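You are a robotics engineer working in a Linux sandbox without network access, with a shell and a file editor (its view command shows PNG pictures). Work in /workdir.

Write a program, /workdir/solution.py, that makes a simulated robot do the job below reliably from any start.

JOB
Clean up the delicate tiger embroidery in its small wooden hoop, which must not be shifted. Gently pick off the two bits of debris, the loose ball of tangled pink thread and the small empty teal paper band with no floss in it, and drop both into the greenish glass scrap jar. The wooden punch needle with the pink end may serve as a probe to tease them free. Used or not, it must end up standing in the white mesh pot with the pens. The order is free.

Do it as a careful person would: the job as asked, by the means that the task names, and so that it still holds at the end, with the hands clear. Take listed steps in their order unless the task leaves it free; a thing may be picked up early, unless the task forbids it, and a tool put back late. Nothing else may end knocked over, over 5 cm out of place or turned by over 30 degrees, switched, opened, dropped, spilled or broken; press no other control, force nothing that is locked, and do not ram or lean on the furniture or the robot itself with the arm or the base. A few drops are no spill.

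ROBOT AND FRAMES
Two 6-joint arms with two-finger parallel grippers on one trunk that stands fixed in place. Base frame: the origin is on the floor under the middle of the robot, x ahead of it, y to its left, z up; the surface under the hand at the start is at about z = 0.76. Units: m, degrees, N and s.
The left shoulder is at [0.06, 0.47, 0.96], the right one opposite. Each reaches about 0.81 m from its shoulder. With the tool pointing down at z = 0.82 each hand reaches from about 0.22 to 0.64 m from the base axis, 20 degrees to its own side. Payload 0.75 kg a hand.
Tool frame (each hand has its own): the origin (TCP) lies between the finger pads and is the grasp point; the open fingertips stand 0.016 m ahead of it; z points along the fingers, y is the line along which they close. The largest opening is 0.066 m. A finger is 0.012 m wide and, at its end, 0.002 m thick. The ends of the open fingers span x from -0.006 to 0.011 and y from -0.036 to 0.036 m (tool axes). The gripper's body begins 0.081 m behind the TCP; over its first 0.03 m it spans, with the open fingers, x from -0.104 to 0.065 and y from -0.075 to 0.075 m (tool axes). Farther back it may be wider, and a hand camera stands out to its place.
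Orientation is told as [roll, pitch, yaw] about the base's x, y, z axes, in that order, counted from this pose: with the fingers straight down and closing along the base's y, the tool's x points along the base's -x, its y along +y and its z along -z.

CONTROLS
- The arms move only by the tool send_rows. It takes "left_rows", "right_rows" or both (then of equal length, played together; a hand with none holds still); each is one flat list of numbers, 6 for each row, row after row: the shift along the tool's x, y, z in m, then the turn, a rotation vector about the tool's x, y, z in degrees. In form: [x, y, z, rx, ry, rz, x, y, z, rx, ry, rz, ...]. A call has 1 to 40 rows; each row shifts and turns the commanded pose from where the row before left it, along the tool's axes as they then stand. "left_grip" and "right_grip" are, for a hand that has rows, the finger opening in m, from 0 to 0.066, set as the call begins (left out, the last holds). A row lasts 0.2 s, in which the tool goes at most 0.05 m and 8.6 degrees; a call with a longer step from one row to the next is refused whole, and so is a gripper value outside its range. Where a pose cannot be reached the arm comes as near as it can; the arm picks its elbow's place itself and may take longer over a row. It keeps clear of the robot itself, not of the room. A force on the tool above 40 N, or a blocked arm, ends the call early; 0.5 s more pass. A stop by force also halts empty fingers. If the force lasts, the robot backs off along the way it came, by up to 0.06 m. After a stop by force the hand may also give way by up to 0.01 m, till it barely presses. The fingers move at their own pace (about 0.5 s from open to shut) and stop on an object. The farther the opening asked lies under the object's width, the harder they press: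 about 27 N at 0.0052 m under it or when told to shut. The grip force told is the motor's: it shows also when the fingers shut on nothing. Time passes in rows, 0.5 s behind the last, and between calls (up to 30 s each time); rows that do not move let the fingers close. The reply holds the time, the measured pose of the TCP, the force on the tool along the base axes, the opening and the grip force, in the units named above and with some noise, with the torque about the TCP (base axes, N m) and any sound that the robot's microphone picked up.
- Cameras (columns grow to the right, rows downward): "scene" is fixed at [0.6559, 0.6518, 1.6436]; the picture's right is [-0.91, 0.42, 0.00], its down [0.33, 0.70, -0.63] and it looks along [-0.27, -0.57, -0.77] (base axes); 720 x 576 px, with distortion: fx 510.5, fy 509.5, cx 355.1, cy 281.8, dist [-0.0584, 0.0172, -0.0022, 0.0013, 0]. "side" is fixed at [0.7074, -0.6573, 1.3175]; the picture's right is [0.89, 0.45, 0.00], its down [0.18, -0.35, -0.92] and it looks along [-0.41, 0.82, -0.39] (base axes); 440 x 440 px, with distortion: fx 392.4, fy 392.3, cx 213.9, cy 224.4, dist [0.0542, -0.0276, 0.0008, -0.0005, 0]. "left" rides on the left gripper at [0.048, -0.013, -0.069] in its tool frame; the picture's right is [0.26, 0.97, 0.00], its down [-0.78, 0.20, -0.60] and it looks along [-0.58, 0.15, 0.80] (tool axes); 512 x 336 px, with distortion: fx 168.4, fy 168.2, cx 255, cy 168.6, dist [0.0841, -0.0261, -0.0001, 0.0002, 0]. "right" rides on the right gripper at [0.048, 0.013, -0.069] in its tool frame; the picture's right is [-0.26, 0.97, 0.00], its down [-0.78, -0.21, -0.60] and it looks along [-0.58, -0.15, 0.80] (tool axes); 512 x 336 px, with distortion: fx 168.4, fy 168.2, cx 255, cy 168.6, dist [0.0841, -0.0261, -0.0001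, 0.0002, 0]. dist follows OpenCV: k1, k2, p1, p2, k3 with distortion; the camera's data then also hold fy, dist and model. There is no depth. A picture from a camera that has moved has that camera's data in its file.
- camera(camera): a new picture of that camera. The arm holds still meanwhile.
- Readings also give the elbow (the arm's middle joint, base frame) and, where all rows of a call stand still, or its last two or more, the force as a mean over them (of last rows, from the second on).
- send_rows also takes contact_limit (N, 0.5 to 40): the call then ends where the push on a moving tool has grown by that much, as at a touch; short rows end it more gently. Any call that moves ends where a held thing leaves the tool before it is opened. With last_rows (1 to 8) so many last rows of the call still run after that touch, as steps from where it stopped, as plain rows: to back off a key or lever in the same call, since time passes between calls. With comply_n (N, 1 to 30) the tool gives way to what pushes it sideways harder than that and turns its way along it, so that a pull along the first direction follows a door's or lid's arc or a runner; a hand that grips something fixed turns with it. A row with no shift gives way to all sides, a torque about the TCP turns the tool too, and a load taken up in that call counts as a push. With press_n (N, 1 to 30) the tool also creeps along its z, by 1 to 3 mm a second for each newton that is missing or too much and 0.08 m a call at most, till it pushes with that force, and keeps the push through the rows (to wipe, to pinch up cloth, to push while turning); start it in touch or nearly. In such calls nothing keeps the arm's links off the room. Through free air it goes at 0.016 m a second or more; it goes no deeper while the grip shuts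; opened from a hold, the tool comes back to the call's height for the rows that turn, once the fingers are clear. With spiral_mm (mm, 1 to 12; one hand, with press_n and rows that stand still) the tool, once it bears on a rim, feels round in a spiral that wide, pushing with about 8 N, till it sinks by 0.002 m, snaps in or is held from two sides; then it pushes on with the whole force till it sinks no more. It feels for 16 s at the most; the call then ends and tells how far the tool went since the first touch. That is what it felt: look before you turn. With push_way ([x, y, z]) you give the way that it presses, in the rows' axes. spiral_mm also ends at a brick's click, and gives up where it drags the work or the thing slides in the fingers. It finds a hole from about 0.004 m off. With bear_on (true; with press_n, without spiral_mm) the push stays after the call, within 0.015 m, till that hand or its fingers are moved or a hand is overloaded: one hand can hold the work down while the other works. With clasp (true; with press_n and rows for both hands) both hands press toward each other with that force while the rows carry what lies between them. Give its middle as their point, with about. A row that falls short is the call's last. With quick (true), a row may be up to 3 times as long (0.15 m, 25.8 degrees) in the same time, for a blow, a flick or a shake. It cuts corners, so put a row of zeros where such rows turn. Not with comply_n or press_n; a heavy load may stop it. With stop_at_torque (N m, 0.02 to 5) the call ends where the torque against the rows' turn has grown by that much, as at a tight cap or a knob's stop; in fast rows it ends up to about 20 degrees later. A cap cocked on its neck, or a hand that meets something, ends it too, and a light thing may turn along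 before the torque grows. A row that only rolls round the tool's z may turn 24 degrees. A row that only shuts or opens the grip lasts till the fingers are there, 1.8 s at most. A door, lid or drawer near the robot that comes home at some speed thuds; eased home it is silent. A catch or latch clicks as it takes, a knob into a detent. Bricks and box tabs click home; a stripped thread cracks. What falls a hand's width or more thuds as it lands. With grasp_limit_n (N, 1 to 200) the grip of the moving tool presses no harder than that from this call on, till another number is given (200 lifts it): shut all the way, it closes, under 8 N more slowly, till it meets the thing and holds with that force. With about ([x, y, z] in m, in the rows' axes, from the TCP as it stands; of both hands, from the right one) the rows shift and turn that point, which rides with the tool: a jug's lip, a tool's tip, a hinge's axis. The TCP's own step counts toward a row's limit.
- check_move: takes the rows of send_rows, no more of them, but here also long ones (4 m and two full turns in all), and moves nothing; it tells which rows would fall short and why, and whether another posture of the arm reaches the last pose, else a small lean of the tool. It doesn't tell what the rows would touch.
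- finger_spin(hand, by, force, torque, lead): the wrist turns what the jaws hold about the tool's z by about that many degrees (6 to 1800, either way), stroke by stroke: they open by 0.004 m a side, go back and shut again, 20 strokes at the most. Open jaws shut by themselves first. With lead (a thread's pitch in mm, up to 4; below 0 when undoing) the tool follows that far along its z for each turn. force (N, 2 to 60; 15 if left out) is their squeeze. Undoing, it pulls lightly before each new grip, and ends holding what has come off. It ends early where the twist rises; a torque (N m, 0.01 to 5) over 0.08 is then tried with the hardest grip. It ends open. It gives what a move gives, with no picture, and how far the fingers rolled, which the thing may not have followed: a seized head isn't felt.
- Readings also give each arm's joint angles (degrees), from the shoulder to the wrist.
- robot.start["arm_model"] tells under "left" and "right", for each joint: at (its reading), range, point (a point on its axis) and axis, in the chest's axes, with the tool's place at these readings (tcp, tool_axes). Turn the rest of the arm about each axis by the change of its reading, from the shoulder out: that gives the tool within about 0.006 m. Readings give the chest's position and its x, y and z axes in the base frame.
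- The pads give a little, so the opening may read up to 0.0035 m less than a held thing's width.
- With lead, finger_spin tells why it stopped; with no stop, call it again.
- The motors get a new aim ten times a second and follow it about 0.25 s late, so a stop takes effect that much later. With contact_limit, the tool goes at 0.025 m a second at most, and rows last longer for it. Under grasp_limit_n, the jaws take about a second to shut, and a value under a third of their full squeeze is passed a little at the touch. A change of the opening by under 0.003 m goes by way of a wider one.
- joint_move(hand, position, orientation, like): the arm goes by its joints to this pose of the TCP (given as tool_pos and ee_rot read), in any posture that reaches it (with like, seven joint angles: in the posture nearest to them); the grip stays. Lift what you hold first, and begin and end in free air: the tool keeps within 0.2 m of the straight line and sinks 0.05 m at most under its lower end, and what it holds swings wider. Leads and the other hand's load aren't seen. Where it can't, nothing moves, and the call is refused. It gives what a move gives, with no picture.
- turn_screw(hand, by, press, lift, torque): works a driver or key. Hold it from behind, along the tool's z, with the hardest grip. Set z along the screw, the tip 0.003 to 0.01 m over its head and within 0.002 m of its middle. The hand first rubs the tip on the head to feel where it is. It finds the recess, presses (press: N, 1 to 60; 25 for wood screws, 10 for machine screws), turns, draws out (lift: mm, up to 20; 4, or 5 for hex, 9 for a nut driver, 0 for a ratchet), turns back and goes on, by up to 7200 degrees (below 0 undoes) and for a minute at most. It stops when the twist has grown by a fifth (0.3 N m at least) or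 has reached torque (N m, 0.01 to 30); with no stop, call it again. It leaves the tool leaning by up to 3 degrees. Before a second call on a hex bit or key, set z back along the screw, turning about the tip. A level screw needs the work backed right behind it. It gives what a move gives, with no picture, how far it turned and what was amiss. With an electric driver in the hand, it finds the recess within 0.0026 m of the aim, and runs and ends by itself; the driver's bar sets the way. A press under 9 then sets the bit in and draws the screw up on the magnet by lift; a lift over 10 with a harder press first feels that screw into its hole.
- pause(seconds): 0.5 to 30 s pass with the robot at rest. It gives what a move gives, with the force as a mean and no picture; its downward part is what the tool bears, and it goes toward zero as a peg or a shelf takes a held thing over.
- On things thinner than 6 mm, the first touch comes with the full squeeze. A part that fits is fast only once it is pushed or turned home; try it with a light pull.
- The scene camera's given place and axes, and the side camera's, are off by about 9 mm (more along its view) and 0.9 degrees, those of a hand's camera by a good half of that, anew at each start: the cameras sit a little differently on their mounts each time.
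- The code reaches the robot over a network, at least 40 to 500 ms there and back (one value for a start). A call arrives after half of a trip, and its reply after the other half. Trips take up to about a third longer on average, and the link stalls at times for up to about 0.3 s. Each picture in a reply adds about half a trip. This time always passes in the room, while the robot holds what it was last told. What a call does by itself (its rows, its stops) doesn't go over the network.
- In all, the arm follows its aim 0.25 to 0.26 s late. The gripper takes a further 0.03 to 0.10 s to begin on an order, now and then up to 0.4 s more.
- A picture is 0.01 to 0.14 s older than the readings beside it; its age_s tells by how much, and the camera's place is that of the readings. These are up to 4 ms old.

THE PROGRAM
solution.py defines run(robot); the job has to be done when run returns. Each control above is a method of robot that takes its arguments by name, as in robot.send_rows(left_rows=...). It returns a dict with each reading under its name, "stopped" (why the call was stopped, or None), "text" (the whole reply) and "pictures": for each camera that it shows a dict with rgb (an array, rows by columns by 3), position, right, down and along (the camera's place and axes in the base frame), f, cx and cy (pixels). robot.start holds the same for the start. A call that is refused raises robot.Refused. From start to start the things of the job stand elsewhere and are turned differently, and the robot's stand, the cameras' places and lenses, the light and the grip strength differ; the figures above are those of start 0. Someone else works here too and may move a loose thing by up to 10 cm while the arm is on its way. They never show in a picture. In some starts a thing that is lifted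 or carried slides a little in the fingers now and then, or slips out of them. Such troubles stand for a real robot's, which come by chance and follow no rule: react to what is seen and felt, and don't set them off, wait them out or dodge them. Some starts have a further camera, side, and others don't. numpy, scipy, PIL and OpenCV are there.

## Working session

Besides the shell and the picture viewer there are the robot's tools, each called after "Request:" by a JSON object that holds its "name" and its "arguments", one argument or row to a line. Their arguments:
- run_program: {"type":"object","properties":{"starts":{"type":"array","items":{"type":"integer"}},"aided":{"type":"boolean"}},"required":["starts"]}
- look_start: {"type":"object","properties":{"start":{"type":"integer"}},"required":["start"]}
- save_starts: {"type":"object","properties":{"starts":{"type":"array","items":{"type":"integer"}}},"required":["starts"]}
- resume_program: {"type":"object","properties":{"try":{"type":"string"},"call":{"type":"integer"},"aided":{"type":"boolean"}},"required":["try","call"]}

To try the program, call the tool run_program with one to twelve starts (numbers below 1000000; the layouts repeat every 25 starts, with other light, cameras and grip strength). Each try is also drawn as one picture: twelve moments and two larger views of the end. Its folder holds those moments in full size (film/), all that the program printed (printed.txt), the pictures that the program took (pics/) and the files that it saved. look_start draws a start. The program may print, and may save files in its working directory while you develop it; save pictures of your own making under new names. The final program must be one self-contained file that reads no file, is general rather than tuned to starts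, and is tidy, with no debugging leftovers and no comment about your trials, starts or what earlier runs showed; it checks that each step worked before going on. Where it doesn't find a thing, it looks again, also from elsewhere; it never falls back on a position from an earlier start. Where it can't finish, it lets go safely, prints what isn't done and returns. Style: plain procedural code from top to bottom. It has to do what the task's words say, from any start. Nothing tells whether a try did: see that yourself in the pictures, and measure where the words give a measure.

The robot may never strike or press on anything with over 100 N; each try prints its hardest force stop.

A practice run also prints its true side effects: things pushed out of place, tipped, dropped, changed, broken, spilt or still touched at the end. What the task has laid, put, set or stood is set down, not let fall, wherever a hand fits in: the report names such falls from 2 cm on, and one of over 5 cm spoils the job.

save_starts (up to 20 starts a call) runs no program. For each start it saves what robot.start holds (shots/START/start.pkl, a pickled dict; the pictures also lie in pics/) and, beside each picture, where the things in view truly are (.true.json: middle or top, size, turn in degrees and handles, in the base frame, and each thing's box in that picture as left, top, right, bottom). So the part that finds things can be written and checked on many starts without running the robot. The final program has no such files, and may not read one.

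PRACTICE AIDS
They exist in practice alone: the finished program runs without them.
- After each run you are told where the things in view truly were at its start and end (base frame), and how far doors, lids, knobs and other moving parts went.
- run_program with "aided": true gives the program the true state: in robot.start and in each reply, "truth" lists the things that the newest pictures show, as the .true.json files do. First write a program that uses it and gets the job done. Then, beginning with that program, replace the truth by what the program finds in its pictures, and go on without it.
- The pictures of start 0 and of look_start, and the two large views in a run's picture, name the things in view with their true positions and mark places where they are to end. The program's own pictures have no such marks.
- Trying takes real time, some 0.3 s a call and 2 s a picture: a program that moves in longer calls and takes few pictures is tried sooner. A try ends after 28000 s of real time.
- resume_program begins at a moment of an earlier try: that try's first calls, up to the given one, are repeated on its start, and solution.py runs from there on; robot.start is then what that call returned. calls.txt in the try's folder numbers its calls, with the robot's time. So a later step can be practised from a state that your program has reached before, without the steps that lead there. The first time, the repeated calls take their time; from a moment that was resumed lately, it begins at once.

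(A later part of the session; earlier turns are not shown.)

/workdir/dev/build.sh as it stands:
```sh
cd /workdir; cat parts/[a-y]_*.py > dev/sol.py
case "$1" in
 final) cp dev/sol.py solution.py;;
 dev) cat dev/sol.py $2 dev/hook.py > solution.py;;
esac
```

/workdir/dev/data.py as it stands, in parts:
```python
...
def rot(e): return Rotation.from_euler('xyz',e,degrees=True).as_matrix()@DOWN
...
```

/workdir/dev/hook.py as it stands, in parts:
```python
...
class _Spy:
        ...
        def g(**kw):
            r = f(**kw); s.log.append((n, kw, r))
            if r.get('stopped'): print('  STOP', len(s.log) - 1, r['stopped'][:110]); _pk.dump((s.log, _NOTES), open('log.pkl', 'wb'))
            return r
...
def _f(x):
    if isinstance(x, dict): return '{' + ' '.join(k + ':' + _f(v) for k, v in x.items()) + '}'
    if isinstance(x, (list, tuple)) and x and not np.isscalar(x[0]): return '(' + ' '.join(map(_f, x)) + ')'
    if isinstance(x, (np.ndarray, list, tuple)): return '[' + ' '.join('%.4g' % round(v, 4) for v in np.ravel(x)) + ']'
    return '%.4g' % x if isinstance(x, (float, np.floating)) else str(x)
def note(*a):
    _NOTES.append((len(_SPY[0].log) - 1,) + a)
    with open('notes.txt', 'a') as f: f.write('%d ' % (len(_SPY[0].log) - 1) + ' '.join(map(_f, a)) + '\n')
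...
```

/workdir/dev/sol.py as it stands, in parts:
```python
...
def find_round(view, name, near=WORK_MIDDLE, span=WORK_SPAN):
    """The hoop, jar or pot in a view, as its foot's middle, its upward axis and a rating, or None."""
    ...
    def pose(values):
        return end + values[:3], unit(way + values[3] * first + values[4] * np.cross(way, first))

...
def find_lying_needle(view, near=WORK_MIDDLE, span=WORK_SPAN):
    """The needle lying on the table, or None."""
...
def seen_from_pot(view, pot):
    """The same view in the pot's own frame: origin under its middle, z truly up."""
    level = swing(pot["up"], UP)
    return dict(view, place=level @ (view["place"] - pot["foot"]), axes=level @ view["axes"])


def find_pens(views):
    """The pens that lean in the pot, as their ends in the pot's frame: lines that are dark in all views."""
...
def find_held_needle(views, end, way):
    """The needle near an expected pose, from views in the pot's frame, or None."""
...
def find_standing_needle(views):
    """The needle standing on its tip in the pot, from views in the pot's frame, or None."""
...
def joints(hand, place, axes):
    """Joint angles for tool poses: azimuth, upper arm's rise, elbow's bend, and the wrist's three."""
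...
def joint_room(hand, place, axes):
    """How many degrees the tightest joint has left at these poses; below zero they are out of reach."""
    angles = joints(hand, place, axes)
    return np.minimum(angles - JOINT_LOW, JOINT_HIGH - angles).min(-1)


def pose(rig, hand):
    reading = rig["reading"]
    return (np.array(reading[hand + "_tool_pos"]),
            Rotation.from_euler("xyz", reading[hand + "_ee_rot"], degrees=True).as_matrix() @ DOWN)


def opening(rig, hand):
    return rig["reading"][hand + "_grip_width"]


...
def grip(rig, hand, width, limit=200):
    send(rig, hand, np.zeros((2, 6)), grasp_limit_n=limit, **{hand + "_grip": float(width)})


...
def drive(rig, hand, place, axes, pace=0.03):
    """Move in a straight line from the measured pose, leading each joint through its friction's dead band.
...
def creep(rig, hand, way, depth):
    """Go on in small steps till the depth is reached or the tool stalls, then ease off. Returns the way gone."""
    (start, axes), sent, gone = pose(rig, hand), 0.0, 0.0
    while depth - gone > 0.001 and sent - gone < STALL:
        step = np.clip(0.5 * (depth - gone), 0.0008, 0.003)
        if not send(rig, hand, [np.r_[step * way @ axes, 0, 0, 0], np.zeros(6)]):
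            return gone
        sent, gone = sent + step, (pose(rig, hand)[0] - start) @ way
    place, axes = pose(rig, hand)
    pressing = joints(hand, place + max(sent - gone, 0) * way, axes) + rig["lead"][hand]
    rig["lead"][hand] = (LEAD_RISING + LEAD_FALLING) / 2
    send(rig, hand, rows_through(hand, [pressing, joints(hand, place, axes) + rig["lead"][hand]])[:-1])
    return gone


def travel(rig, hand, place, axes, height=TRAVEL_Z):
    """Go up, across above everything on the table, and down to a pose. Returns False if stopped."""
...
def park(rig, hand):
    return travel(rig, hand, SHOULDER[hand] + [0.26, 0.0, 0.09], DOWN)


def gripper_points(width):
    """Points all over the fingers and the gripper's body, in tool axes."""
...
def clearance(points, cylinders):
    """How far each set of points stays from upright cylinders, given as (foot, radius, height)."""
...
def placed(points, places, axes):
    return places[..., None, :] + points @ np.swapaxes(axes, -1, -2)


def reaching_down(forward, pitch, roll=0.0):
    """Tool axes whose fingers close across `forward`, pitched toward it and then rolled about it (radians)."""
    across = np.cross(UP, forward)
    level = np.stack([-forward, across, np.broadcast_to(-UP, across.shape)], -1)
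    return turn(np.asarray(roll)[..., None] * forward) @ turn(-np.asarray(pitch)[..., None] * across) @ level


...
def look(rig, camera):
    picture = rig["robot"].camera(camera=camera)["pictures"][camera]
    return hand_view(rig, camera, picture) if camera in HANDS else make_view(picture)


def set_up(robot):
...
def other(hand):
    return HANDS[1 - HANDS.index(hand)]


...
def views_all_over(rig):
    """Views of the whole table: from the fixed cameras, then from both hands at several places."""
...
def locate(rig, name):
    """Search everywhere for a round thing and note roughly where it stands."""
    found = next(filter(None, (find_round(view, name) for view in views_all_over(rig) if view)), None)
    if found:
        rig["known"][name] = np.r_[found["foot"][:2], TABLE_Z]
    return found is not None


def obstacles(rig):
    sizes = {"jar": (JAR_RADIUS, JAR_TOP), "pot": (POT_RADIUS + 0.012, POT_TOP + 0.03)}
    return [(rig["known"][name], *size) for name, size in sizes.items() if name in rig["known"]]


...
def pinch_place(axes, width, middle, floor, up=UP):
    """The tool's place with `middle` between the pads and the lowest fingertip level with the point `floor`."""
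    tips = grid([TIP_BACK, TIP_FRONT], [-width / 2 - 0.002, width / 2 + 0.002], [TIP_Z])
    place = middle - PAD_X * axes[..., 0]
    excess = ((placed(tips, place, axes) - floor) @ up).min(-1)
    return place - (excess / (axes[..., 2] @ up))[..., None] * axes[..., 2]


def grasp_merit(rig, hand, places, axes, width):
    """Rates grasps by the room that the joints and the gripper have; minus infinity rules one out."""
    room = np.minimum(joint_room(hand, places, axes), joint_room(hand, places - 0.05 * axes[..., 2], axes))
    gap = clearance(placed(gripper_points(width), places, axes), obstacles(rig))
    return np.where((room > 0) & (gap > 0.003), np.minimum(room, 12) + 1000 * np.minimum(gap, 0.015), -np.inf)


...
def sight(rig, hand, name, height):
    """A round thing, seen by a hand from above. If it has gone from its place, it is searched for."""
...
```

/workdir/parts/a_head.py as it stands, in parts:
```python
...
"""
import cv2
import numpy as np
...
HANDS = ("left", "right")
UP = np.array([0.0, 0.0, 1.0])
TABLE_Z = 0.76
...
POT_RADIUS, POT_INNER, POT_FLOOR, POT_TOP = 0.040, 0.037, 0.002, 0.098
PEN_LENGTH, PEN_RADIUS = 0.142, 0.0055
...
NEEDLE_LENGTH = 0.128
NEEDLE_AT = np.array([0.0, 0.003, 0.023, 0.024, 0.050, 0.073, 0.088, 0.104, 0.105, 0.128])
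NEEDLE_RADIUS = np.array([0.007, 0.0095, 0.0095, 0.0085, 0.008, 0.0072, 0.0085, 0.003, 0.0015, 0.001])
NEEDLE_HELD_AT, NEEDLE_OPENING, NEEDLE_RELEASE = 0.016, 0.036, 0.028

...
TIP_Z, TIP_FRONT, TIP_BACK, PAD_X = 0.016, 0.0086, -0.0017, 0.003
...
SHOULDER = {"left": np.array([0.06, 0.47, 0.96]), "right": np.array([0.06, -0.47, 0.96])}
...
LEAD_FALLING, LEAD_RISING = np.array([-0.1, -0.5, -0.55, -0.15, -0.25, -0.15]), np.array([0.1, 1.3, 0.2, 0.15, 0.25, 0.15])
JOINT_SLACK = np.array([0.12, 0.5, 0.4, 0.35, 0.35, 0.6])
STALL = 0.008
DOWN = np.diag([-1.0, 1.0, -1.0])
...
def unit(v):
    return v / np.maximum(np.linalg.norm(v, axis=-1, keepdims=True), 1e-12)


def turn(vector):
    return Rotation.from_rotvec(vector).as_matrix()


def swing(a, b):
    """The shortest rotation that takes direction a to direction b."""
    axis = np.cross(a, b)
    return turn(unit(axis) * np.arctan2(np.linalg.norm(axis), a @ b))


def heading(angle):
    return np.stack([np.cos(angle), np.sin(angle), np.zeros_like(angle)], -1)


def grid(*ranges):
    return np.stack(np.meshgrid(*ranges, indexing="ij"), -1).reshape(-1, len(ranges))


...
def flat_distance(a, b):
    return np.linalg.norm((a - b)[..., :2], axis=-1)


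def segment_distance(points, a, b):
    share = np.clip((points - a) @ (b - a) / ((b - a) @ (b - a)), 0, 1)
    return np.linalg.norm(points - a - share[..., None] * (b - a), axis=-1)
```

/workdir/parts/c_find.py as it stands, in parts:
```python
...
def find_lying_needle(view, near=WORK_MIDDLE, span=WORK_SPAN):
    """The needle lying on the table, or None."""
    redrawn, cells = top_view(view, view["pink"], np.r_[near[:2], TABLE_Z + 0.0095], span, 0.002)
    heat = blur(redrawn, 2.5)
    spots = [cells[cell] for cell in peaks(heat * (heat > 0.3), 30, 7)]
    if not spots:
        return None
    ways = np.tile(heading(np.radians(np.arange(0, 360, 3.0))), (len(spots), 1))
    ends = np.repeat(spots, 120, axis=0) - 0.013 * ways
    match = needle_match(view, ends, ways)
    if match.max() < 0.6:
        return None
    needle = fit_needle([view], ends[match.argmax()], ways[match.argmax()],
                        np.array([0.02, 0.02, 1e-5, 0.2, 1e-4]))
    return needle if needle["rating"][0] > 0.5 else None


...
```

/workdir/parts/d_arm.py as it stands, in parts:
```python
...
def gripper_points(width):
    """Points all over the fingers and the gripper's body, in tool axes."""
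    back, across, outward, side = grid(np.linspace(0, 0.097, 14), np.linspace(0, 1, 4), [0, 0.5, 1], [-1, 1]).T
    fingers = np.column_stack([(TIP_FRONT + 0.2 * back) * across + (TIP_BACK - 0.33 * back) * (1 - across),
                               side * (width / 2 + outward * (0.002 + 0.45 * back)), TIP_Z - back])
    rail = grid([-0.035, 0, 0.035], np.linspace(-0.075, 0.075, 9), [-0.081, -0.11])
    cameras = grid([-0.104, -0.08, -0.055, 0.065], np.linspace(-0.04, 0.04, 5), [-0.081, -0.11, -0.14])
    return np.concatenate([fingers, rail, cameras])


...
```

```bash
cd /workdir && cat > dev/calls.py <<'EOF'
from data import *
log,N=pickle.load(open(f'runs/{sys.argv[1]}/log.pkl','rb'))
for i in range(int(sys.argv[2]),min(len(log),int(sys.argv[3])+1)):
    n,kw,r=log[i]
    if n!='send_rows': print(i,n,kw);continue
    h='left' if 'left_rows' in kw else 'right';rows=np.reshape(kw[h+'_rows'],(-1,6))
    print(i,h[0],len(rows),(rows.sum(0)*[1e3,1e3,1e3,1,1,1]).round(1),(np.array(r[h+'_tool_pos'])*1e3).round(1),r[h+'_ee_rot'],joints(h,np.array(r[h+'_tool_pos']),rot(r[h+'_ee_rot'])).round(1),r[h+'_grip_width'],r[h+'_finger_force'],r['stopped'] or '')
EOF
python3 dev/calls.py 013_start0 40 50;python3 dev/calls.py 013_start0 60 70
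```

```text
40 l 12 [-18.5 -30.5  62.1  -6.6   3.6 -28.1] [647.4 325.4 860.5] [-1.1, -13.5, 17.4] [-16.   28.8  38.9   7.   68.1 -35.2] 0.0382 0.0 
41 camera {'camera': 'left'}
42 l 6 [11.4  6.2 43.3  0.9  1.2 -0.7] [645.5 326.5 819.3] [-2.1, -12.5, 17.9] [-15.4  26.5  42.3   5.7  62.6 -35.2] 0.0382 0.0 
43 camera {'camera': 'left'}
44 l 6 [ 2.4  3.4 17.8 -0.4 -0.3  0.3] [646.4 329.3 802.1] [-2.2, -12.9, 17.8] [-15.2  25.4  43.7   5.9  59.8 -35.2] 0.0382 0.0 
45 camera {'camera': 'left'}
46 l 2 [0.6 0.  2.9 0.  0.  0. ] [646.4 329.4 798.8] [-2.2, -12.9, 17.8] [-15.2  25.1  43.8   6.   59.4 -35.2] 0.0382 0.1 
47 l 2 [0.6 0.  2.9 0.  0.  0. ] [645.1 330.  793.1] [-1.9, -12.5, 17.8] [-15.2  24.6  43.8   6.   59.3 -35.3] 0.0382 0.0 
48 l 2 [ -4.7  -3.5 -10.5   0.7  -0.8   0.1] [646.6 329.6 796. ] [-1.9, -12.7, 17.8] [-15.2  24.6  43.2   6.1  59.7 -35.3] 0.0382 0.1 
49 l 2 [0. 0. 0. 0. 0. 0.] [647.6 329.3 798.5] [-2.0, -12.8, 17.9] [-15.2  24.6  42.9   6.1  60.  -35.4] 0.0001 4.7 
50 l 9 [-11.9  -3.1 -39.8   0.4  -0.7   0.2] [644.8 330.3 816.9] [-1.4, -12.0, 17.4] [-15.2  26.1  42.    5.9  63.4 -34.6] 0.0001 5.2 
60 l 5 [ 3.   1.2 15.1  0.1 -0.   0.1] [646.5 327.2 804.6] [-2.2, -12.6, 17.4] [-15.3  25.3  42.9   5.6  60.7 -34.7] 0.0379 0.0 
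61 camera {'camera': 'left'}
62 l 2 [0.6 0.  2.9 0.  0.  0. ] [646.2 327.2 800.7] [-2.1, -12.5, 17.3] [-15.3  24.9  42.9   5.7  60.4 -34.7] 0.0379 0.0 
63 l 2 [0.6 0.  2.9 0.  0.  0. ] [645.7 327.4 796.8] [-2.0, -12.3, 17.3] [-15.3  24.5  42.9   5.6  60.2 -34.7] 0.0379 0.0 
64 l 2 [0.4 0.  2.  0.  0.  0. ] [646.5 327.5 795.3] [-2.1, -12.5, 17.3] [-15.3  24.4  43.    5.7  59.8 -34.7] 0.0379 0.0 
65 l 2 [0.3 0.  1.2 0.  0.  0. ] [646.8 327.5 794.8] [-2.2, -12.6, 17.3] [-15.3  24.4  43.1   5.7  59.5 -34.7] 0.0379 0.0 
66 l 2 [0.2 0.  1.  0.  0.  0. ] [646.8 327.4 793.8] [-2.2, -12.6, 17.3] [-15.3  24.3  43.1   5.7  59.4 -34.7] 0.0379 0.1 
67 l 2 [0.2 0.  0.8 0.  0.  0. ] [646.5 327.7 792.5] [-2.2, -12.6, 17.3] [-15.3  24.3  43.3   5.7  59.2 -34.7] 0.0379 0.0 
68 l 2 [ -5.2  -2.9 -10.5   0.4  -0.9   0.2] [647.6 327.8 795.6] [-2.1, -12.7, 17.3] [-15.3  24.3  42.8   5.8  59.8 -34.7] 0.0379 0.0 
69 l 2 [0. 0. 0. 0. 0. 0.] [647.7 327.9 795.5] [-2.1, -12.7, 17.3] [-15.2  24.3  42.8   5.8  59.8 -34.7] 0.0257 6.9 
70 l 9 [-12.   -3.2 -39.8   0.3  -0.8   0.1] [645.8 329.  816.2] [-1.6, -12.1, 17.2] [-15.2  25.9  41.7   5.7  63.2 -34.3] 0.0257 7.0 
```

```bash
cd /workdir && python3 - <<'EOF'
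s=open('parts/d_arm.py').read()
s=s.replace('''    rig["lead"][hand] = (LEAD_RISING + LEAD_FALLING) / 2
''','''    rig["lead"][hand][1] = LEAD_RESTING
''').replace('''"""Go on in small steps till the depth is reached or the tool stalls, then ease off. Returns the way gone."""''','''"""Go on in small steps till the depth is reached or the tool stalls. Returns the way gone.

    The command is then eased, so that the tool neither presses nor sinks on.
    """''')
open('parts/d_arm.py','w').write(s)
s=open('parts/a_head.py').read()
s=s.replace('STALL = 0.008','LEAD_RESTING, STALL = 0.15, 0.008')
open('parts/a_head.py','w').write(s)
EOF
cat > parts/f_needle.py <<'EOF'
# ---------------------------------------------------------------- the needle

def watching_pose(rig, hand, azimuth, elevation, distance=0.27):
    """The tool pose from which a hand's camera looks at the pot's mouth, just past its fingertips."""
    camera = rig["told mount"][hand][0]
    toward = -np.cos(elevation) * heading(azimuth) - np.sin(elevation) * UP
    axes = Rotation.align_vectors([toward, np.cross(heading(azimuth), UP)],
                                  [unit([0.018, 0, TIP_Z] - camera), [0, 1, 0]], weights=[100, 1])[0].as_matrix()
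    return rig["known"]["pot"] + 0.11 * UP - distance * toward - axes @ camera, axes


def watching_poses(rig, hand):
    """Two poses, well apart on the hand's own side of the pot, that it can reach."""
    side = np.sign(SHOULDER[hand][1])
    poses = [watching_pose(rig, hand, np.radians(side * azimuth), np.radians(45)) for azimuth in range(50, 121, 5)]
    poses = [pose for pose in poses if joint_room(hand, *pose) > 3]
    return poses[:1] + poses[1:][-1:]


def watch_pot(rig, hand, poses):
    """Views in the pot's own frame: from this hand at these poses, then from the fixed cameras."""
    views = []
    for place, axes in sorted(poses, key=lambda there: np.linalg.norm(there[0] - pose(rig, hand)[0])):
        if not drive(rig, hand, place, axes):
            continue
        view = look(rig, hand)
        pot = find_round(view, "pot", rig["known"]["pot"], 0.15)
        note("pot", pot)
        if pot:
            rig["known"]["pot"] = np.r_[(pot["foot"] + POT_TOP * pot["up"])[:2], TABLE_Z]
            views.append(seen_from_pot(view, pot))
    return views


def fixed_pot_views(rig):
    views = [look(rig, camera) for camera in rig["fixed"]]
    pots = [find_round(view, "pot", rig["known"]["pot"], 0.08) for view in views]
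    return [seen_from_pot(view, pot) for view, pot in zip(views, pots) if pot]


def needle_grasp(rig, hand, needle):
    """Merit and axes of the best grasp behind the pink end, with the camera turned away from the tip."""
    way, middle = needle["way"], needle["end"] + NEEDLE_HELD_AT * needle["way"]
    pitch, roll = np.radians(grid(np.arange(-16, 17, 2), np.arange(-16, 17, 2))).T
    axes = reaching_down(unit(way * [1, 1, 0]), pitch, roll)
    places = pinch_place(axes, NEEDLE_OPENING, middle, np.r_[middle[:2], TABLE_Z])
    merit = grasp_merit(rig, hand, places, axes, NEEDLE_OPENING) + 45 * pitch - 150 * roll ** 2
    return merit.max(), axes[merit.argmax()]


def pick_needle(rig, hand, needle):
    """Close in on the lying needle, feel for the table and lift it. Returns its pose in the tool frame, or None."""
    def goal():
        middle = needle["end"] + NEEDLE_HELD_AT * needle["way"]
        return pinch_place(axes, NEEDLE_OPENING, middle, np.r_[middle[:2], TABLE_Z])

    grip(rig, hand, NEEDLE_OPENING)
    for stand_off, span in ((0.13, 0.14), (0.06, 0.04), (0.03, 0.03)):
        merit, axes = needle_grasp(rig, hand, needle)
        if not np.isfinite(merit) or not travel(rig, hand, goal() - stand_off * axes[:, 2], axes):
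            return None
        note("stand", pose(rig, hand)[0] - goal() + stand_off * axes[:, 2], rig["reading"][hand + "_ee_rot"], joints(hand, *pose(rig, hand)))
        needle = find_lying_needle(look(rig, hand), needle["end"], span)
        note("needle", needle)
        if needle is None:
            return None
    if not drive(rig, hand, goal() - 0.008 * axes[:, 2], axes, 0.006):
        return None
    creep(rig, hand, -UP, 0.02)
    note("down", pose(rig, hand)[0] - goal())
    grip(rig, hand, 0.0)
    place, axes = pose(rig, hand)
    note("shut", place - goal(), opening(rig, hand))
    look(rig, hand)
    way = unit(needle["way"] @ axes * [1, 0, 1])
    end = ((needle["end"] + [0, 0, (place - goal())[2]] - place) @ axes) * [1, 0, 1]
    if not (drive(rig, hand, place - 0.05 * axes[:, 2], axes, 0.008) and opening(rig, hand) > 0.012):
        return None
    return {"end": end, "way": way}


def plan_standing(rig, hand, held, pens):
    """Where the needle is best stood beside the pens: its tip in the pot's frame and the tool's axes, or None."""
    azimuth, lean = np.radians(grid(np.arange(0, 360, 10), np.arange(0, 21, 4))).T
    slope = np.arctan2(held["way"][2], -held["way"][0])
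    axes = reaching_down(heading(azimuth), np.pi / 2 - lean + slope * -1) @ turn(np.pi * UP)
    offsets = axes @ (held["end"] + NEEDLE_LENGTH * held["way"])
    room = joint_room(hand, rig["known"]["pot"] - offsets, axes)
    spots = grid(*[np.arange(-0.03, 0.031, 0.003)] * 2, [POT_FLOOR + NEEDLE_GAP])
    along = np.linspace(0, NEEDLE_LENGTH, 17)
    swept = np.maximum.accumulate(np.interp(NEEDLE_LENGTH - along, NEEDLE_AT, NEEDLE_RADIUS))
    around = [(foot - rig["known"]["pot"], radius, height) for foot, radius, height in obstacles(rig, ["jar"])]
    best, gripper = None, gripper_points(NEEDLE_RELEASE)
    for index in np.flatnonzero(room > 5):
        path = spots[:, None] - along[:, None] * (axes[index] @ held["way"])
        gaps = [np.where(path[..., 2] < POT_TOP + 0.005, POT_INNER - np.linalg.norm(path[..., :2], axis=-1), 1)]
        gap = (np.min(gaps + [segment_distance(path, *pen) - PEN_RADIUS for pen in pens], axis=0) - swept).min(1)
        tips, gap = spots[gap > -0.002], gap[gap > -0.002]
        body = placed(gripper, tips - offsets[index], axes[index])
        gaps = [clearance(body, around + [(np.zeros(3), POT_RADIUS, POT_TOP)]), body[..., 2].min(1) - 0.012]
        free = np.min(gaps + [segment_distance(body, *pen).min(1) - PEN_RADIUS for pen in pens], axis=0)
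        merit = np.minimum(gap, free) + 0.2 * (np.minimum(free, 0.015) + gap) - 0.008 * lean[index] + 1e-4 * min(room[index], 20)
        if len(tips) and (best is None or merit.max() > best[0]):
            best = merit.max(), tips[merit.argmax()], axes[index], gap[merit.argmax()], free[merit.argmax()], np.degrees([azimuth[index], lean[index]]), room[index]
    note("plan", best and best[:2] + best[3:])
    return best[1:3] if best and best[0] > -0.003 else None


def insert_needle(rig, hand, held, pens):
    """Lower the needle into the pot while the other hand watches. Returns whether its tip is at the floor."""
    plan = plan_standing(rig, hand, held, pens)
    if plan is None:
        return False
    tip, axes = plan
    way = axes @ held["way"]
    place = rig["known"]["pot"] + tip - 0.13 * way - axes @ (held["end"] + NEEDLE_LENGTH * held["way"])
    if not travel(rig, hand, place, axes, place[2]):
        return False
    for short in (0.105, 0.105, 0.05, 0.0, None):
        views = watch_pot(rig, other(hand), watching_poses(rig, other(hand))) + fixed_pot_views(rig)
        place, axes = pose(rig, hand)
        needle = find_held_needle(views, place + axes @ held["end"] - rig["known"]["pot"], axes @ held["way"])
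        note("expected", place + axes @ held["end"] - rig["known"]["pot"], axes @ held["way"], "way", way, joints(hand, place, axes))
        if needle is None or opening(rig, hand) < 0.012:
            return False
        note("tip", needle["end"] + NEEDLE_LENGTH * needle["way"], tip)
        if short is None:
            return True
        fix = swing(needle["way"], way)
        grasp = axes @ held["end"]
        goal = place + grasp + (tip - (short + NEEDLE_LENGTH) * way - needle["end"]) - fix @ grasp
        if not drive(rig, hand, goal, fix @ axes, 0.008):
            return False


def stand_needle(rig):
    needle = next(filter(None, (find_lying_needle(view) for view in views_all_over(rig) if view)), None)
    hand = max(HANDS, key=lambda hand: needle_grasp(rig, hand, needle)[0])
    note("hand", hand, needle, [needle_grasp(rig, hand, needle)[0] for hand in HANDS])
    watcher = other(hand)
    view, pot = sight(rig, watcher, "pot", 0.22)
    pens = find_pens([seen_from_pot(view, pot)] + watch_pot(rig, watcher, watching_poses(rig, watcher)))
    note("pens", pens)
    park(rig, watcher)
    held = pick_needle(rig, hand, needle)
    note("in hand", held)
    if not (held and insert_needle(rig, hand, held, pens)):
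        return False
    grip(rig, hand, NEEDLE_RELEASE)
    place, axes = pose(rig, hand)
    drive(rig, hand, place - 0.06 * axes[:, 2] + 0.02 * UP, axes, 0.008)
    drive(rig, hand, place - 0.07 * axes[:, 2] + 0.15 * UP, axes)
    park(rig, hand)
    standing = find_standing_needle(watch_pot(rig, watcher, watching_poses(rig, watcher)) + fixed_pot_views(rig))
    park(rig, watcher)
    return standing is not None


EOF
python3 - <<'EOF'
s=open('/workdir/parts/d_arm.py').read()
s=s.replace('''def obstacles(rig):''','''def obstacles(rig, names=("jar", "pot")):''').replace('''[(rig["known"][name], *size) for name, size in sizes.items() if name in rig["known"]]''','''[(rig["known"][name], *sizes[name]) for name in names if name in rig["known"]]''')
open('/workdir/parts/d_arm.py','w').write(s)
s=open('/workdir/parts/a_head.py').read()
s=s.replace('NEEDLE_HELD_AT, NEEDLE_OPENING, NEEDLE_RELEASE = 0.016, 0.036, 0.028','NEEDLE_HELD_AT, NEEDLE_OPENING, NEEDLE_RELEASE, NEEDLE_GAP = 0.014, 0.036, 0.028, 0.006')
open('/workdir/parts/a_head.py','w').write(s)
EOF
sh dev/build.sh; cat > dev/t9.py <<'EOF'
from data import *
import sol
sol.note=lambda *a:print(*a)
st=pickle.load(open('shots/0/start.pkl','rb'))
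class Rb: start=st
rig=set_up(Rb)
pens=[(np.array([-.018,-.026,.006]),np.array([.008,.048,.124])),(np.array([-.010,.030,.006]),np.array([-.003,-.049,.124]))]
for dy in (0,-.05,-.025):
  rig['known']=dict(pot=np.array([.35,-.1+dy,.76]),jar=np.array([.367,.117+dy,.76]))
  needle=dict(end=np.array([.478,.02+dy,.7695]),way=np.array([-1.,0,0]))
  for h in HANDS:
    m,axes=needle_grasp(rig,h,needle);mid=needle['end']+NEEDLE_HELD_AT*needle['way'];p=pinch_place(axes,NEEDLE_OPENING,mid,np.r_[mid[:2],.76])
    print(dy,h,m,Rotation.from_matrix(axes@DOWN).as_euler('xyz',degrees=True).round(),joints(h,p,axes).round())
    if np.isfinite(m):
        held=dict(end=(needle['end']-p)@axes,way=needle['way']@axes);print(held)
        t=time.time();tip,ax=plan_standing(rig,h,held,pens);print(ax@held['way'],ax[:,2],time.time()-t,joints(h,rig['known']['pot']+tip-ax@(held['end']+.128*held['way']),ax).round())
        print([(p.round(2),joints(other(h),p,a).round()) for p,a in watching_poses(rig,other(h))])
EOF
python3 dev/t9.py
```

```text
0 left 18.522343614720672 [ 10.  -6. 179.] [-44.  14.  25. -12.  77. 139.]
{'end': array([0.0169, 0.    , 0.009 ]), 'way': array([-0.9945,  0.    ,  0.1045])}
plan (np.float64(0.009910247129615541), array([ 0.015, -0.009,  0.008]), np.float64(0.006489180400507555), np.float64(0.005975763675126845), array([280.,   4.]), np.float64(21.17114612914176))
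[-0.0121  0.0687 -0.9976] [ 0.171  -0.9698 -0.1736] 0.525763988494873 [ -55.   33.   78. -140.   41.  -27.]
[(array([ 0.43, -0.19,  1.02]), array([  28.,   50.,   49.,   24.,  103., -103.])), (array([ 0.29, -0.2 ,  1.02]), array([ 41.,  92., 106.,  18.,  56., -30.]))]
0 right 6.467167737509137 [ -6.  10. 179.] [  52.   13.   23.   -5.   69. -126.]
{'end': array([ 0.0168, -0.    ,  0.0117]), 'way': array([-0.9848,  0.    , -0.1736])}
plan (np.float64(0.005502802125823651), array([ 0.027, -0.006,  0.008]), np.float64(0.006842548138042907), np.float64(0.0033741685559643547), array([130.,  12.]), np.float64(17.608063129724002))
[ 0.1336 -0.1593 -0.9781] [-0.6424  0.7656 -0.0349] 0.9282112121582031 [27. 26. 70. 79. 98. 45.]
[(array([0.38, 0.01, 1.02]), array([-46.,  40.,  32., -26.,  91.,  61.])), (array([0.29, 0.  , 1.02]), array([-61.,  63.,  70.,  -9.,  58.,   7.]))]
-0.05 left -0.7614072574276323 [  10.   10. -178.] [-52.  14.  26.   2.  64. 127.]
{'end': array([0.0168, 0.    , 0.013 ]), 'way': array([-0.9848,  0.    , -0.1736])}
plan (np.float64(0.0035922679715264475), array([0.009, 0.027, 0.008]), np.float64(0.00399149395922164), np.float64(0.003656627473172705), array([280.,  20.]), np.float64(11.985430150658011))
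[-0.0594  0.3368 -0.9397] [ 0.171  -0.9698 -0.1736] 0.29116272926330566 [ -58.   27.   66. -140.   35.  -30.]
[(array([ 0.43, -0.24,  1.02]), array([  22.,   55.,   57.,   22.,  102., -110.])), (array([ 0.29, -0.25,  1.02]), array([ 32.,  98., 111.,  21.,  60., -40.]))]
-0.05 right 21.788963517738914 [ -6.   0. 180.] [  46.   18.   34.    4.   70. -135.]
{'end': array([0.017 , 0.    , 0.0085]), 'way': array([-1.,  0.,  0.])}
plan (np.float64(0.013545090989979905), array([ 0.021, -0.006,  0.008]), np.float64(0.00917412099856382), np.float64(0.00883495283316911), array([140.,   4.]), np.float64(16.668287511023948))
[ 0.0534 -0.0448 -0.9976] [-0.7642  0.6412 -0.0698] 1.0775411128997803 [ 22.  26.  67.  67. 108.  44.]
[(array([ 0.36, -0.03,  1.02]), array([-51.,  37.,  27., -23.,  87.,  47.])), (array([ 0.29, -0.05,  1.02]), array([-64.,  54.,  55.,  -7.,  63.,   3.]))]
-0.025 left 9.739910701364748 [   6.    6. -179.] [-50.  14.  25.   1.  70. 129.]
{'end': array([ 0.0169, -0.    ,  0.0105]), 'way': array([-0.9945,  0.    , -0.1045])}
plan (np.float64(0.005844405692297363), array([0.009, 0.015, 0.008]), np.float64(0.004553869229877034), np.float64(0.004706432687041906), array([280.,  16.]), np.float64(16.724975215892826))
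[-0.0479  0.2714 -0.9613] [ 0.171  -0.9698 -0.1736] 0.4516608715057373 [ -57.   30.   72. -141.   38.  -29.]
[(array([ 0.43, -0.21,  1.02]), array([  25.,   53.,   54.,   23.,  102., -107.])), (array([ 0.29, -0.23,  1.02]), array([ 37.,  95., 108.,  19.,  58., -35.]))]
-0.025 right 15.536272264545879 [ -6.   4. 180.] [  49.   15.   28.    1.   70. -131.]
{'end': array([ 0.017 , -0.    ,  0.0098]), 'way': array([-0.9976,  0.    , -0.0698])}
plan (np.float64(0.011243564203068863), array([ 0.024, -0.009,  0.008]), np.float64(0.00833875896006488), np.float64(0.008024867763709018), array([150.,   8.]), np.float64(10.629818158814388))
[ 0.1205 -0.0696 -0.9903] [-0.8639  0.4988 -0.0698] 0.9477717876434326 [ 26.  19.  53.  66. 115.  49.]
[(array([ 0.37, -0.01,  1.02]), array([-49.,  39.,  30., -25.,  89.,  54.])), (array([ 0.29, -0.02,  1.02]), array([-62.,  59.,  63.,  -8.,  60.,   5.]))]
```

```bash
cd /workdir && python3 - <<'EOF'
s=open('/workdir/parts/d_arm.py').read()
s=s.replace('''    return np.concatenate([fingers, rail, cameras])''','''    wrist = grid([-0.045, 0, 0.045], [-0.045, 0, 0.045], np.linspace(-0.26, -0.14, 5))
    return np.concatenate([fingers, rail, cameras, wrist])''')
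open('/workdir/parts/d_arm.py','w').write(s)
s=open('/workdir/parts/f_needle.py').read()
s=s.replace('''        if len(tips) and (best''','''        if len(tips): note("opt", np.degrees([azimuth[index], lean[index]]), merit.max(), tips[merit.argmax()], gap[merit.argmax()], [g[merit.argmax()] for g in gaps], free[merit.argmax()], room[index])
        if len(tips) and (best''')
open('/workdir/parts/f_needle.py','w').write(s)
s=open('/workdir/dev/t9.py').read()
s=s.replace("sol.note=lambda *a:print(*a)","""O={}
def nt(*a):
    if a[0]=='opt':
        k=round(a[1][0])
        if k not in O or a[2]>O[k][2]: O[k]=a
    else:
        for k in sorted(O):
            o=O[k];print('   ',o[1].round(),round(o[2]*1e3,1),(o[3][:2]*1e3).round(),'needle',round(o[4]*1e3,1),'pot,table',(np.array(o[5])*1e3).round(1),'free',round(o[6]*1e3,1),'room',round(o[7]))
        O.clear()
sol.note=nt""").replace("(0,-.05,-.025)","(0,-.05)").replace("for h in HANDS:","for h in [HANDS[dy<0]]:").replace("        print([(p.round","        #print([(p.round")
open('/workdir/dev/t9.py','w').write(s)
EOF
sh dev/build.sh; python3 dev/t9.py
```

```text
0 left 18.522343614720672 [ 10.  -6. 179.] [-44.  14.  25. -12.  77. 139.]
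{'end': array([0.0169, 0.    , 0.009 ]), 'way': array([-0.9945,  0.    ,  0.1045])}
    [240.   0.] 4.0 [-24.  -9.] needle 2.1 pot,table [ 4.3 13.1] free 4.3 room 6
    [250.   0.] 1.8 [-21. -15.] needle -0.0 pot,table [ 3.7 13.1] free 2.7 room 12
    [260.   4.] 3.3 [18. -6.] needle 7.7 pot,table [ 9.1 20.2] free 0.4 room 18
    [270.   0.] 5.7 [ 9. -0.] needle 2.4 pot,table [ 7.1 13.1] free 4.3 room 21
    [280.   4.] 9.9 [15. -9.] needle 6.5 pot,table [ 8.  20.2] free 6.0 room 21
    [290.  12.] 6.7 [15. 21.] needle 6.3 pot,table [ 5.4 34. ] free 5.4 room 6
    [310.   0.] 6.9 [-24.   9.] needle 2.9 pot,table [12.1 13.1] free 12.1 room 11
    [320.   0.] 7.9 [-24.   9.] needle 2.9 pot,table [12.1 13.1] free 12.1 room 22
    [330.   0.] 7.7 [-24.   9.] needle 2.9 pot,table [12.1 13.1] free 12.1 room 19
    [340.   0.] 8.5 [ 15. -12.] needle 7.2 pot,table [ 5.4 13.1] free 4.7 room 15
    [350.   0.] 8.9 [15. -3.] needle 8.0 pot,table [ 5.4 13.1] free 5.4 room 9
[-0.0121  0.0687 -0.9976] [ 0.171  -0.9698 -0.1736] 0.6017227172851562 [ -55.   33.   78. -140.   41.  -27.]
-0.05 right 21.788963517738914 [ -6.   0. 180.] [  46.   18.   34.    4.   70. -135.]
{'end': array([0.017 , 0.    , 0.0085]), 'way': array([-1.,  0.,  0.])}
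    [0. 4.] 6.6 [12.  3.] needle 8.3 pot,table [2.9 9.2] free 2.9 room 32
    [10.  4.] 6.3 [-27.   6.] needle 2.6 pot,table [8.8 9.2] free 8.8 room 26
    [20.  4.] 6.6 [-27.   6.] needle 2.8 pot,table [8.8 9.2] free 8.8 room 20
    [30.  4.] 6.2 [-27.   6.] needle 2.8 pot,table [8.8 9.2] free 8.8 room 16
    [60.  4.] 7.9 [15. -9.] needle 9.7 pot,table [5.  9.2] free 4.8 room 8
    [70. 12.] 8.1 [ 9. -9.] needle 5.5 pot,table [ 7.6 21.5] free 5.8 room 19
    [80.  0.] 4.7 [9. 3.] needle 2.0 pot,table [2.1 3. ] free 1.9 room 23
    [90.  4.] 3.5 [18.  9.] needle 5.0 pot,table [3.  9.2] free 0.9 room 29
    [100.   0.] 2.8 [9. 3.] needle 2.0 pot,table [3.6 3. ] free 0.3 room 29
    [110.   0.] 4.7 [24. -6.] needle 3.8 pot,table [7. 3.] free 1.6 room 26
    [120.   4.] 9.4 [24. -3.] needle 5.9 pot,table [6.9 9.2] free 5.7 room 25
    [130.   8.] 11.8 [24. -3.] needle 8.0 pot,table [ 8.8 15.4] free 7.8 room 23
    [140.   4.] 13.5 [21. -6.] needle 9.2 pot,table [8.8 9.2] free 8.8 room 17
    [150.   4.] 12.9 [21. -0.] needle 9.9 pot,table [8.8 9.2] free 8.8 room 9
    [160.  12.] 11.2 [27. -6.] needle 8.3 pot,table [10.2 21.5] free 10.2 room 8
    [170.  20.] 3.0 [30. -3.] needle 3.0 pot,table [10.2 33.2] free 6.6 room 8
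    [290.  16.] 5.5 [12. 27.] needle 5.6 pot,table [ 9.6 27.4] free 4.9 room 7
    [300.   8.] 5.0 [15. 21.] needle 4.5 pot,table [ 7.4 15.4] free 3.7 room 8
    [310.   4.] 5.8 [-27.   6.] needle 2.8 pot,table [8.8 9.2] free 8.8 room 12
    [320.   4.] 6.3 [-27.   9.] needle 2.6 pot,table [9.6 9.2] free 9.2 room 19
    [330.   4.] 6.6 [-27.   9.] needle 2.8 pot,table [10.8  9.2] free 9.2 room 23
    [340.   4.] 6.7 [-27.   9.] needle 2.8 pot,table [10.8  9.2] free 9.2 room 26
    [350.   4.] 6.7 [12. -3.] needle 8.3 pot,table [3.  9.2] free 3.0 room 30
[ 0.0534 -0.0448 -0.9976] [-0.7642  0.6412 -0.0698] 1.1804659366607666 [ 22.  26.  67.  67. 108.  44.]
```

```bash
cd /workdir && python3 - <<'EOF'
s=open('/workdir/parts/f_needle.py').read()
import re
s=re.sub(r'        if len\(tips\): note\("opt".*\n','',s)
a,b=s.index('def watching_poses'),s.index('def watch_pot')
s=s[:a]+'''def watching_poses(rig, hand):
    """The two poses farthest apart on the hand's side of the pot that it reaches, clear of the other hand."""
    place, axes = pose(rig, other(hand))
    taken, side = place - 0.12 * axes[:, 2], np.sign(SHOULDER[hand][1])
    poses = [watching_pose(rig, hand, *angles) for angles in np.radians(grid(side * np.arange(50, 121, 5), [38, 50]))]
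    poses = [(place, axes) for place, axes in poses
             if joint_room(hand, place, axes) > 3 and flat_distance(place - 0.12 * axes[:, 2], taken) > 0.22]
    return max(combinations(poses, 2), key=lambda pair: np.linalg.norm(pair[0][0] - pair[1][0]), default=poses)


'''+s[b:]
s=s.replace("grid(np.arange(0, 360, 10), np.arange(0, 21, 4))","grid(np.sign(-SHOULDER[hand][1]) * np.arange(-10, 61, 10), np.arange(-4, 21, 4))")
s=s.replace("np.pi / 2 - lean + slope * -1","np.pi / 2 - lean - slope").replace("0.008 * lean[index]","0.008 * abs(lean[index])")
s=s.replace("segment_distance(body, *pen).min(1) - PEN_RADIUS for","segment_distance(body, *pen).min(1) - 1.5 * PEN_RADIUS for")
open('/workdir/parts/f_needle.py','w').write(s)
s=open('/workdir/parts/a_head.py').read()
s=s.replace('0.036, 0.028, 0.006','0.036, 0.028, 0.011').replace('import cv2','from itertools import combinations\n\nimport cv2')
open('/workdir/parts/a_head.py','w').write(s)
EOF
cat > dev/main2.py <<'EOF'
def run(robot):
    rig = set_up(robot)
    for name in ("jar","pot"):
        locate(rig, name)
    print(stand_needle(rig))
EOF
sh dev/build.sh dev dev/main2.py
```

```text
(no output)
```

Request:
{"name": "run_program", "arguments": {
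  "starts": [0],
  "aided": true
}}

```text
start 0: the program crashed; ended at 66 s after 31 calls; force stops 0; side effects: punch needle is still touched; picture: runs/014_start0/film.png
truly, at the start (base frame, m): thread tangle middle [0.654, 0.37, 0.781], turned 67.0 degrees; scrap jar middle [0.425, 0.175, 0.803], turned 156.0 degrees; empty skein band middle [0.646, 0.33, 0.775], turned -90.0 degrees; punch needle middle [0.414, 0.02, 0.769], turned -90.0 degrees; pen pot middle [0.35, -0.1, 0.809], turned -90.0 degrees; tiger embroidery hoop middle [0.664, 0.352, 0.767], turned -90.0 degrees; pen middle [0.343, -0.09, 0.823], turned 71.0 degrees; pen middle [0.35, -0.107, 0.823], turned -109.0 degrees; thread tangle middle [0.427, 0.158, 0.772], turned 156.0 degrees; thread tangle middle [0.409, 0.182, 0.772], turned 156.0 degrees; floss cone middle [0.565, -0.22, 0.824], turned -90.0 degrees; practice hoop middle [0.59, -0.048, 0.765], turned -70.0 degrees
truly, at the end (base frame, m): thread tangle middle [0.654, 0.37, 0.781], turned 67.0 degrees; scrap jar middle [0.425, 0.175, 0.803], turned 156.0 degrees; empty skein band middle [0.646, 0.33, 0.775], turned -90.0 degrees; punch needle middle [0.406, 0.028, 0.808], turned -91.0 degrees; pen pot middle [0.35, -0.1, 0.809], turned -90.0 degrees; tiger embroidery hoop middle [0.664, 0.352, 0.767], turned -90.0 degrees; thread tangle middle [0.427, 0.158, 0.772], turned 156.0 degrees; practice hoop middle [0.59, -0.048, 0.765], turned -70.0 degrees; pen middle [0.343, -0.09, 0.823], turned 71.0 degrees; thread tangle middle [0.409, 0.182, 0.772], turned 156.0 degrees; pen middle [0.35, -0.107, 0.823], turned -109.0 degrees; practice hoop screw middle [0.667, -0.027, 0.765], turned to 0.0 degrees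 (shut -360.0, open 0.0); floss cone middle [0.565, -0.22, 0.824], turned -90.0 degrees; floss bobbin middle [0.75, -0.05, 0.763], turned -65.0 degrees; winder crank middle [0.534, -0.43, 0.823], turned to 0.0 degrees (shut 0.0, open 360.0); empty spool middle [0.68, -0.205, 0.78], turned -90.0 degrees
truly, parts that move: winder crank turns from 0 (shut) to 360 (open) degrees: 0 at the start, 0 to 0 on the way, 0 at the end; winder chuck turns from 0 (shut) to 360 (open) degrees: 0 at the start, 0 to 0 on the way, 0 at the end; practice hoop screw turns from -360 (shut) to 0 (open) degrees: 0 at the start, 0 to 0 on the way, 0 at the end
Traceback (most recent call last):
  File "solution.py", line 937, in run
    try: _run(s)
         ~~~~^^^
  File "solution.py", line 914, in run
    print(stand_needle(rig))
          ~~~~~~~~~~~~^^^^^
  File "solution.py", line 898, in stand_needle
    if not (held and insert_needle(rig, hand, held, pens)):
                     ~~~~~~~~~~~~~^^^^^^^^^^^^^^^^^^^^^^^
  File "solution.py", line 862, in insert_needle
    plan = plan_standing(rig, hand, held, pens)
  File "solution.py", line 856, in plan_standing
    note("plan", best and best[:2] + best[3:])
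    ~~~~^^^^^^^^^^^^^^^^^^^^^^^^^^^^^^^^^^^^^^
  File "solution.py", line 947, in note
    with open('notes.txt', 'a') as f: f.write('%d ' % (len(_SPY[0].log) - 1) + ' '.join(map(_f, a)) + '\n')
                                                                               ~~~~~~~~^^^^^^^^^^^^
  File "solution.py", line 943, in _f
    if isinstance(x, (np.ndarray, list, tuple)): return '[' + ' '.join('%.4g' % round(v, 4) for v in np.ravel(x)) + ']'
                                                                                                     ~~~~~~~~^^^
ValueError: setting an array element with a sequence. The requested array has an inhomogeneous shape after 1 dimensions. The detected shape was (6,) + inhomogeneous part.
```

```bash
cd /workdir && cat runs/014*/notes.txt
```

```text
5 hand left {end:[0.4549 0.017 0.7695] way:[-1 0.0025 -0] rating:[0.9143]} [24.18 6.416]
9 pot {foot:[0.3458 -0.0926 0.7661] up:[0.035 -0.0496 0.9982] rating:0.8055}
11 pot {foot:[0.3481 -0.09 0.7705] up:[0.0235 -0.0356 0.9991] rating:0.7444}
11 pens (([-0.0194 -0.0248 0.006] [0.0112 0.0473 0.1244]) ([0.0097 0.03 0.006] [-0.019 -0.0449 0.1232]))
15 stand [0 -0.0012 -0.0059] [7.7 -4.1 179.1] [-45.41 26.79 26.5 -8.356 87.8 135.4]
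16 needle {end:[0.4776 0.0065 0.7695] way:[-0.9987 0.0503 -0] rating:[0.7429]}
17 stand [0.0022 -0.0004 0.0057] [8.5 4.1 178] [-47.67 25.31 34.87 -3.185 71.53 135.4]
18 needle {end:[0.4776 0.0109 0.7695] way:[-0.9989 0.0475 -0] rating:[0.6]}
19 stand [-0.0004 -0.0004 0.0012] [8.2 4.4 177.7] [-47.85 23.23 37.47 -2.847 66.86 135.7]
20 needle {end:[0.4766 0.0132 0.7695] way:[-0.9993 0.0368 0] rating:[0.5429]}
28 down [0.002 -0.0008 0.0017]
29 shut [0.0018 -0.0015 0.0018] 0.0179
31 in hand {end:[0.0151 -0 0.0103] way:[-0.997 0 -0.0775]}
```

```bash
cd /workdir && python3 - <<'EOF'
s=open('/workdir/dev/hook.py').read()
s=s.replace("and x and not np.isscalar(x[0])","and x and not all(map(np.isscalar, x))")
open('/workdir/dev/hook.py','w').write(s)
s=open('/workdir/parts/c_find.py').read()
s=s.replace('needle["rating"][0] > 0.5 else','needle["rating"][0] > 0.35 else')
open('/workdir/parts/c_find.py','w').write(s)
EOF
sh dev/build.sh dev dev/main2.py
```

```text
(no output)
```

Request:
{"name": "run_program", "arguments": {
  "starts": [0],
  "aided": true
}}

```text
start 0: the program ran to its end; ended at 156 s after 79 calls; force stops 0; side effects: none; picture: runs/015_start0/film.png
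truly, at the start (base frame, m): thread tangle middle [0.654, 0.37, 0.781], turned 67.0 degrees; scrap jar middle [0.425, 0.175, 0.803], turned 156.0 degrees; empty skein band middle [0.646, 0.33, 0.775], turned -90.0 degrees; punch needle middle [0.414, 0.02, 0.769], turned -90.0 degrees; pen pot middle [0.35, -0.1, 0.809], turned -90.0 degrees; tiger embroidery hoop middle [0.664, 0.352, 0.767], turned -90.0 degrees; pen middle [0.343, -0.09, 0.823], turned 71.0 degrees; pen middle [0.35, -0.107, 0.823], turned -109.0 degrees; thread tangle middle [0.427, 0.158, 0.772], turned 156.0 degrees; thread tangle middle [0.409, 0.182, 0.772], turned 156.0 degrees; floss cone middle [0.565, -0.22, 0.824], turned -90.0 degrees; practice hoop middle [0.59, -0.048, 0.765], turned -70.0 degrees
truly, at the end (base frame, m): thread tangle middle [0.654, 0.37, 0.781], turned 67.0 degrees; scrap jar middle [0.425, 0.175, 0.803], turned 156.0 degrees; empty skein band middle [0.646, 0.33, 0.775], turned -90.0 degrees; punch needle middle [0.342, -0.104, 0.821], turned -122.0 degrees; pen pot middle [0.35, -0.1, 0.809], turned -90.0 degrees; tiger embroidery hoop middle [0.664, 0.352, 0.767], turned -90.0 degrees; winder crank middle [0.534, -0.43, 0.823], turned to 0.0 degrees (shut 0.0, open 360.0); winder chuck middle [0.565, -0.33, 0.806], turned to 0.0 degrees (shut 0.0, open 360.0); thread tangle middle [0.409, 0.182, 0.772], turned 156.0 degrees; floss cone middle [0.565, -0.22, 0.824], turned -90.0 degrees; thread tangle middle [0.427, 0.158, 0.772], turned 156.0 degrees; linen cloth middle [0.636, 0.384, 0.764]; pen middle [0.364, -0.107, 0.824], turned -92.0 degrees; pen middle [0.354, -0.095, 0.822], turned 61.0 degrees
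truly, parts that move: winder crank turns from 0 (shut) to 360 (open) degrees: 0 at the start, 0 to 0 on the way, 0 at the end; winder chuck turns from 0 (shut) to 360 (open) degrees: 0 at the start, 0 to 0 on the way, 0 at the end; practice hoop screw turns from -360 (shut) to 0 (open) degrees: 0 at the start, 0 to 0 on the way, 0 at the end
True
```

```bash
cd /workdir && tail -n +13 runs/015*/notes.txt
```

```text
31 in hand {end:[0.0138 -0 0.0103] way:[-0.9965 0 -0.0836]}
31 plan (0.007059 [-0.03 0.006 0.013] 0.003116 0.01371 [-30 8] 16.94)
35 pot {foot:[0.3466 -0.0935 0.7685] up:[0.0291 -0.0507 0.9983] rating:0.8491}
37 pot {foot:[0.3476 -0.0901 0.7704] up:[0.0255 -0.0358 0.999] rating:0.7606}
39 held {end:[0.0047 -0.0046 0.2706] way:[-0.1029 -0.0081 -0.9947] rating:[0.5 0.4 0.5429 0.2]} [0.0066 -0.0105 0.2698] [-0.12 0.0822 -0.9894]
39 expected [0.0006 -0.0125 0.2638] [-0.12 0.0822 -0.9894] way [-0.1205 0.0696 -0.9903] [-76.97 43.68 73.28 111.4 51.25 54.81]
39 tip [-0.0085 -0.0056 0.1433] [-0.03 0.006 0.013]
42 pot {foot:[0.3481 -0.0901 0.7711] up:[0.0251 -0.038 0.999] rating:0.7771}
44 pot {foot:[0.3464 -0.0927 0.7686] up:[0.0309 -0.0541 0.9981] rating:0.8438}
46 held {end:[-0.0033 -0.0121 0.2468] way:[-0.1251 0.0635 -0.9901] rating:[0.5429 0.4 0.4571 0.5571]} [-0.0014 -0.0114 0.2437] [-0.1388 0.0464 -0.9892]
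46 expected [-0.0054 -0.0156 0.2411] [-0.1388 0.1495 -0.979] way [-0.1205 0.0696 -0.9903] [-77.76 41.73 72.27 108.7 50.25 58.56]
46 tip [-0.0193 -0.004 0.1201] [-0.03 0.006 0.013]
49 pot {foot:[0.3465 -0.0929 0.7684] up:[0.0311 -0.05 0.9983] rating:0.8767}
51 pot {foot:[0.3486 -0.0901 0.7705] up:[0.0204 -0.0299 0.9993] rating:0.7654}
53 held {end:[-0.0029 -0.0097 0.2418] way:[-0.0958 0.0924 -0.9911] rating:[0.3857 0.4714 0.5857 0.2]} [-0.0004 -0.0079 0.2378] [-0.1259 0.0726 -0.9894]
53 expected [-0.0064 -0.0181 0.2351] [-0.1259 0.1756 -0.9764] way [-0.1205 0.0696 -0.9903] [-77.57 41.7 73.42 109.7 50.23 58.7]
53 tip [-0.0152 0.0021 0.115] [-0.03 0.006 0.013]
56 pot {foot:[0.3479 -0.09 0.7707] up:[0.0273 -0.0349 0.999] rating:0.7222}
58 pot {foot:[0.346 -0.0929 0.7691] up:[0.0309 -0.0548 0.998] rating:0.8327}
60 held {end:[-0.0076 -0.006 0.1929] way:[-0.1175 0.0571 -0.9914] rating:[0.4714 0.5143 0.6286 0.5714]} [-0.005 -0.0126 0.1889] [-0.1515 0.1487 -0.9772]
60 expected [-0.009 -0.0086 0.1849] [-0.1515 0.1487 -0.9772] way [-0.1205 0.0696 -0.9903] [-78.2 36.72 74.97 113 53.35 49.78]
60 tip [-0.0227 0.0013 0.066] [-0.03 0.006 0.013]
63 pot {foot:[0.3466 -0.0934 0.7687] up:[0.0333 -0.0501 0.9982] rating:0.6986}
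65 pot {foot:[0.3486 -0.09 0.7712] up:[0.0247 -0.0356 0.9991] rating:0.7054}
67 held {end:[-0.0137 -0.0043 0.1389] way:[-0.1239 0.0578 -0.9906] rating:[0.5143 0.2286 0.4714 0.5429]} [-0.0111 -0.0146 0.1356] [-0.1536 0.2569 -0.9541]
67 expected [-0.0171 -0.0105 0.1309] [-0.1536 0.1558 -0.9758] way [-0.1205 0.0696 -0.9903] [-78.76 30.64 75.45 116.7 56.06 42.98]
67 tip [-0.0295 0.0031 0.0121] [-0.03 0.006 0.013]
74 pot {foot:[0.348 -0.0898 0.7705] up:[0.0255 -0.038 0.999] rating:0.7441}
76 pot {foot:[0.3465 -0.0927 0.7683] up:[0.0304 -0.0543 0.9981] rating:0.7415}
78 standing 0.7081 [-0.036 -0.008 0.002] [-0.4167 0 -0.9091]
```

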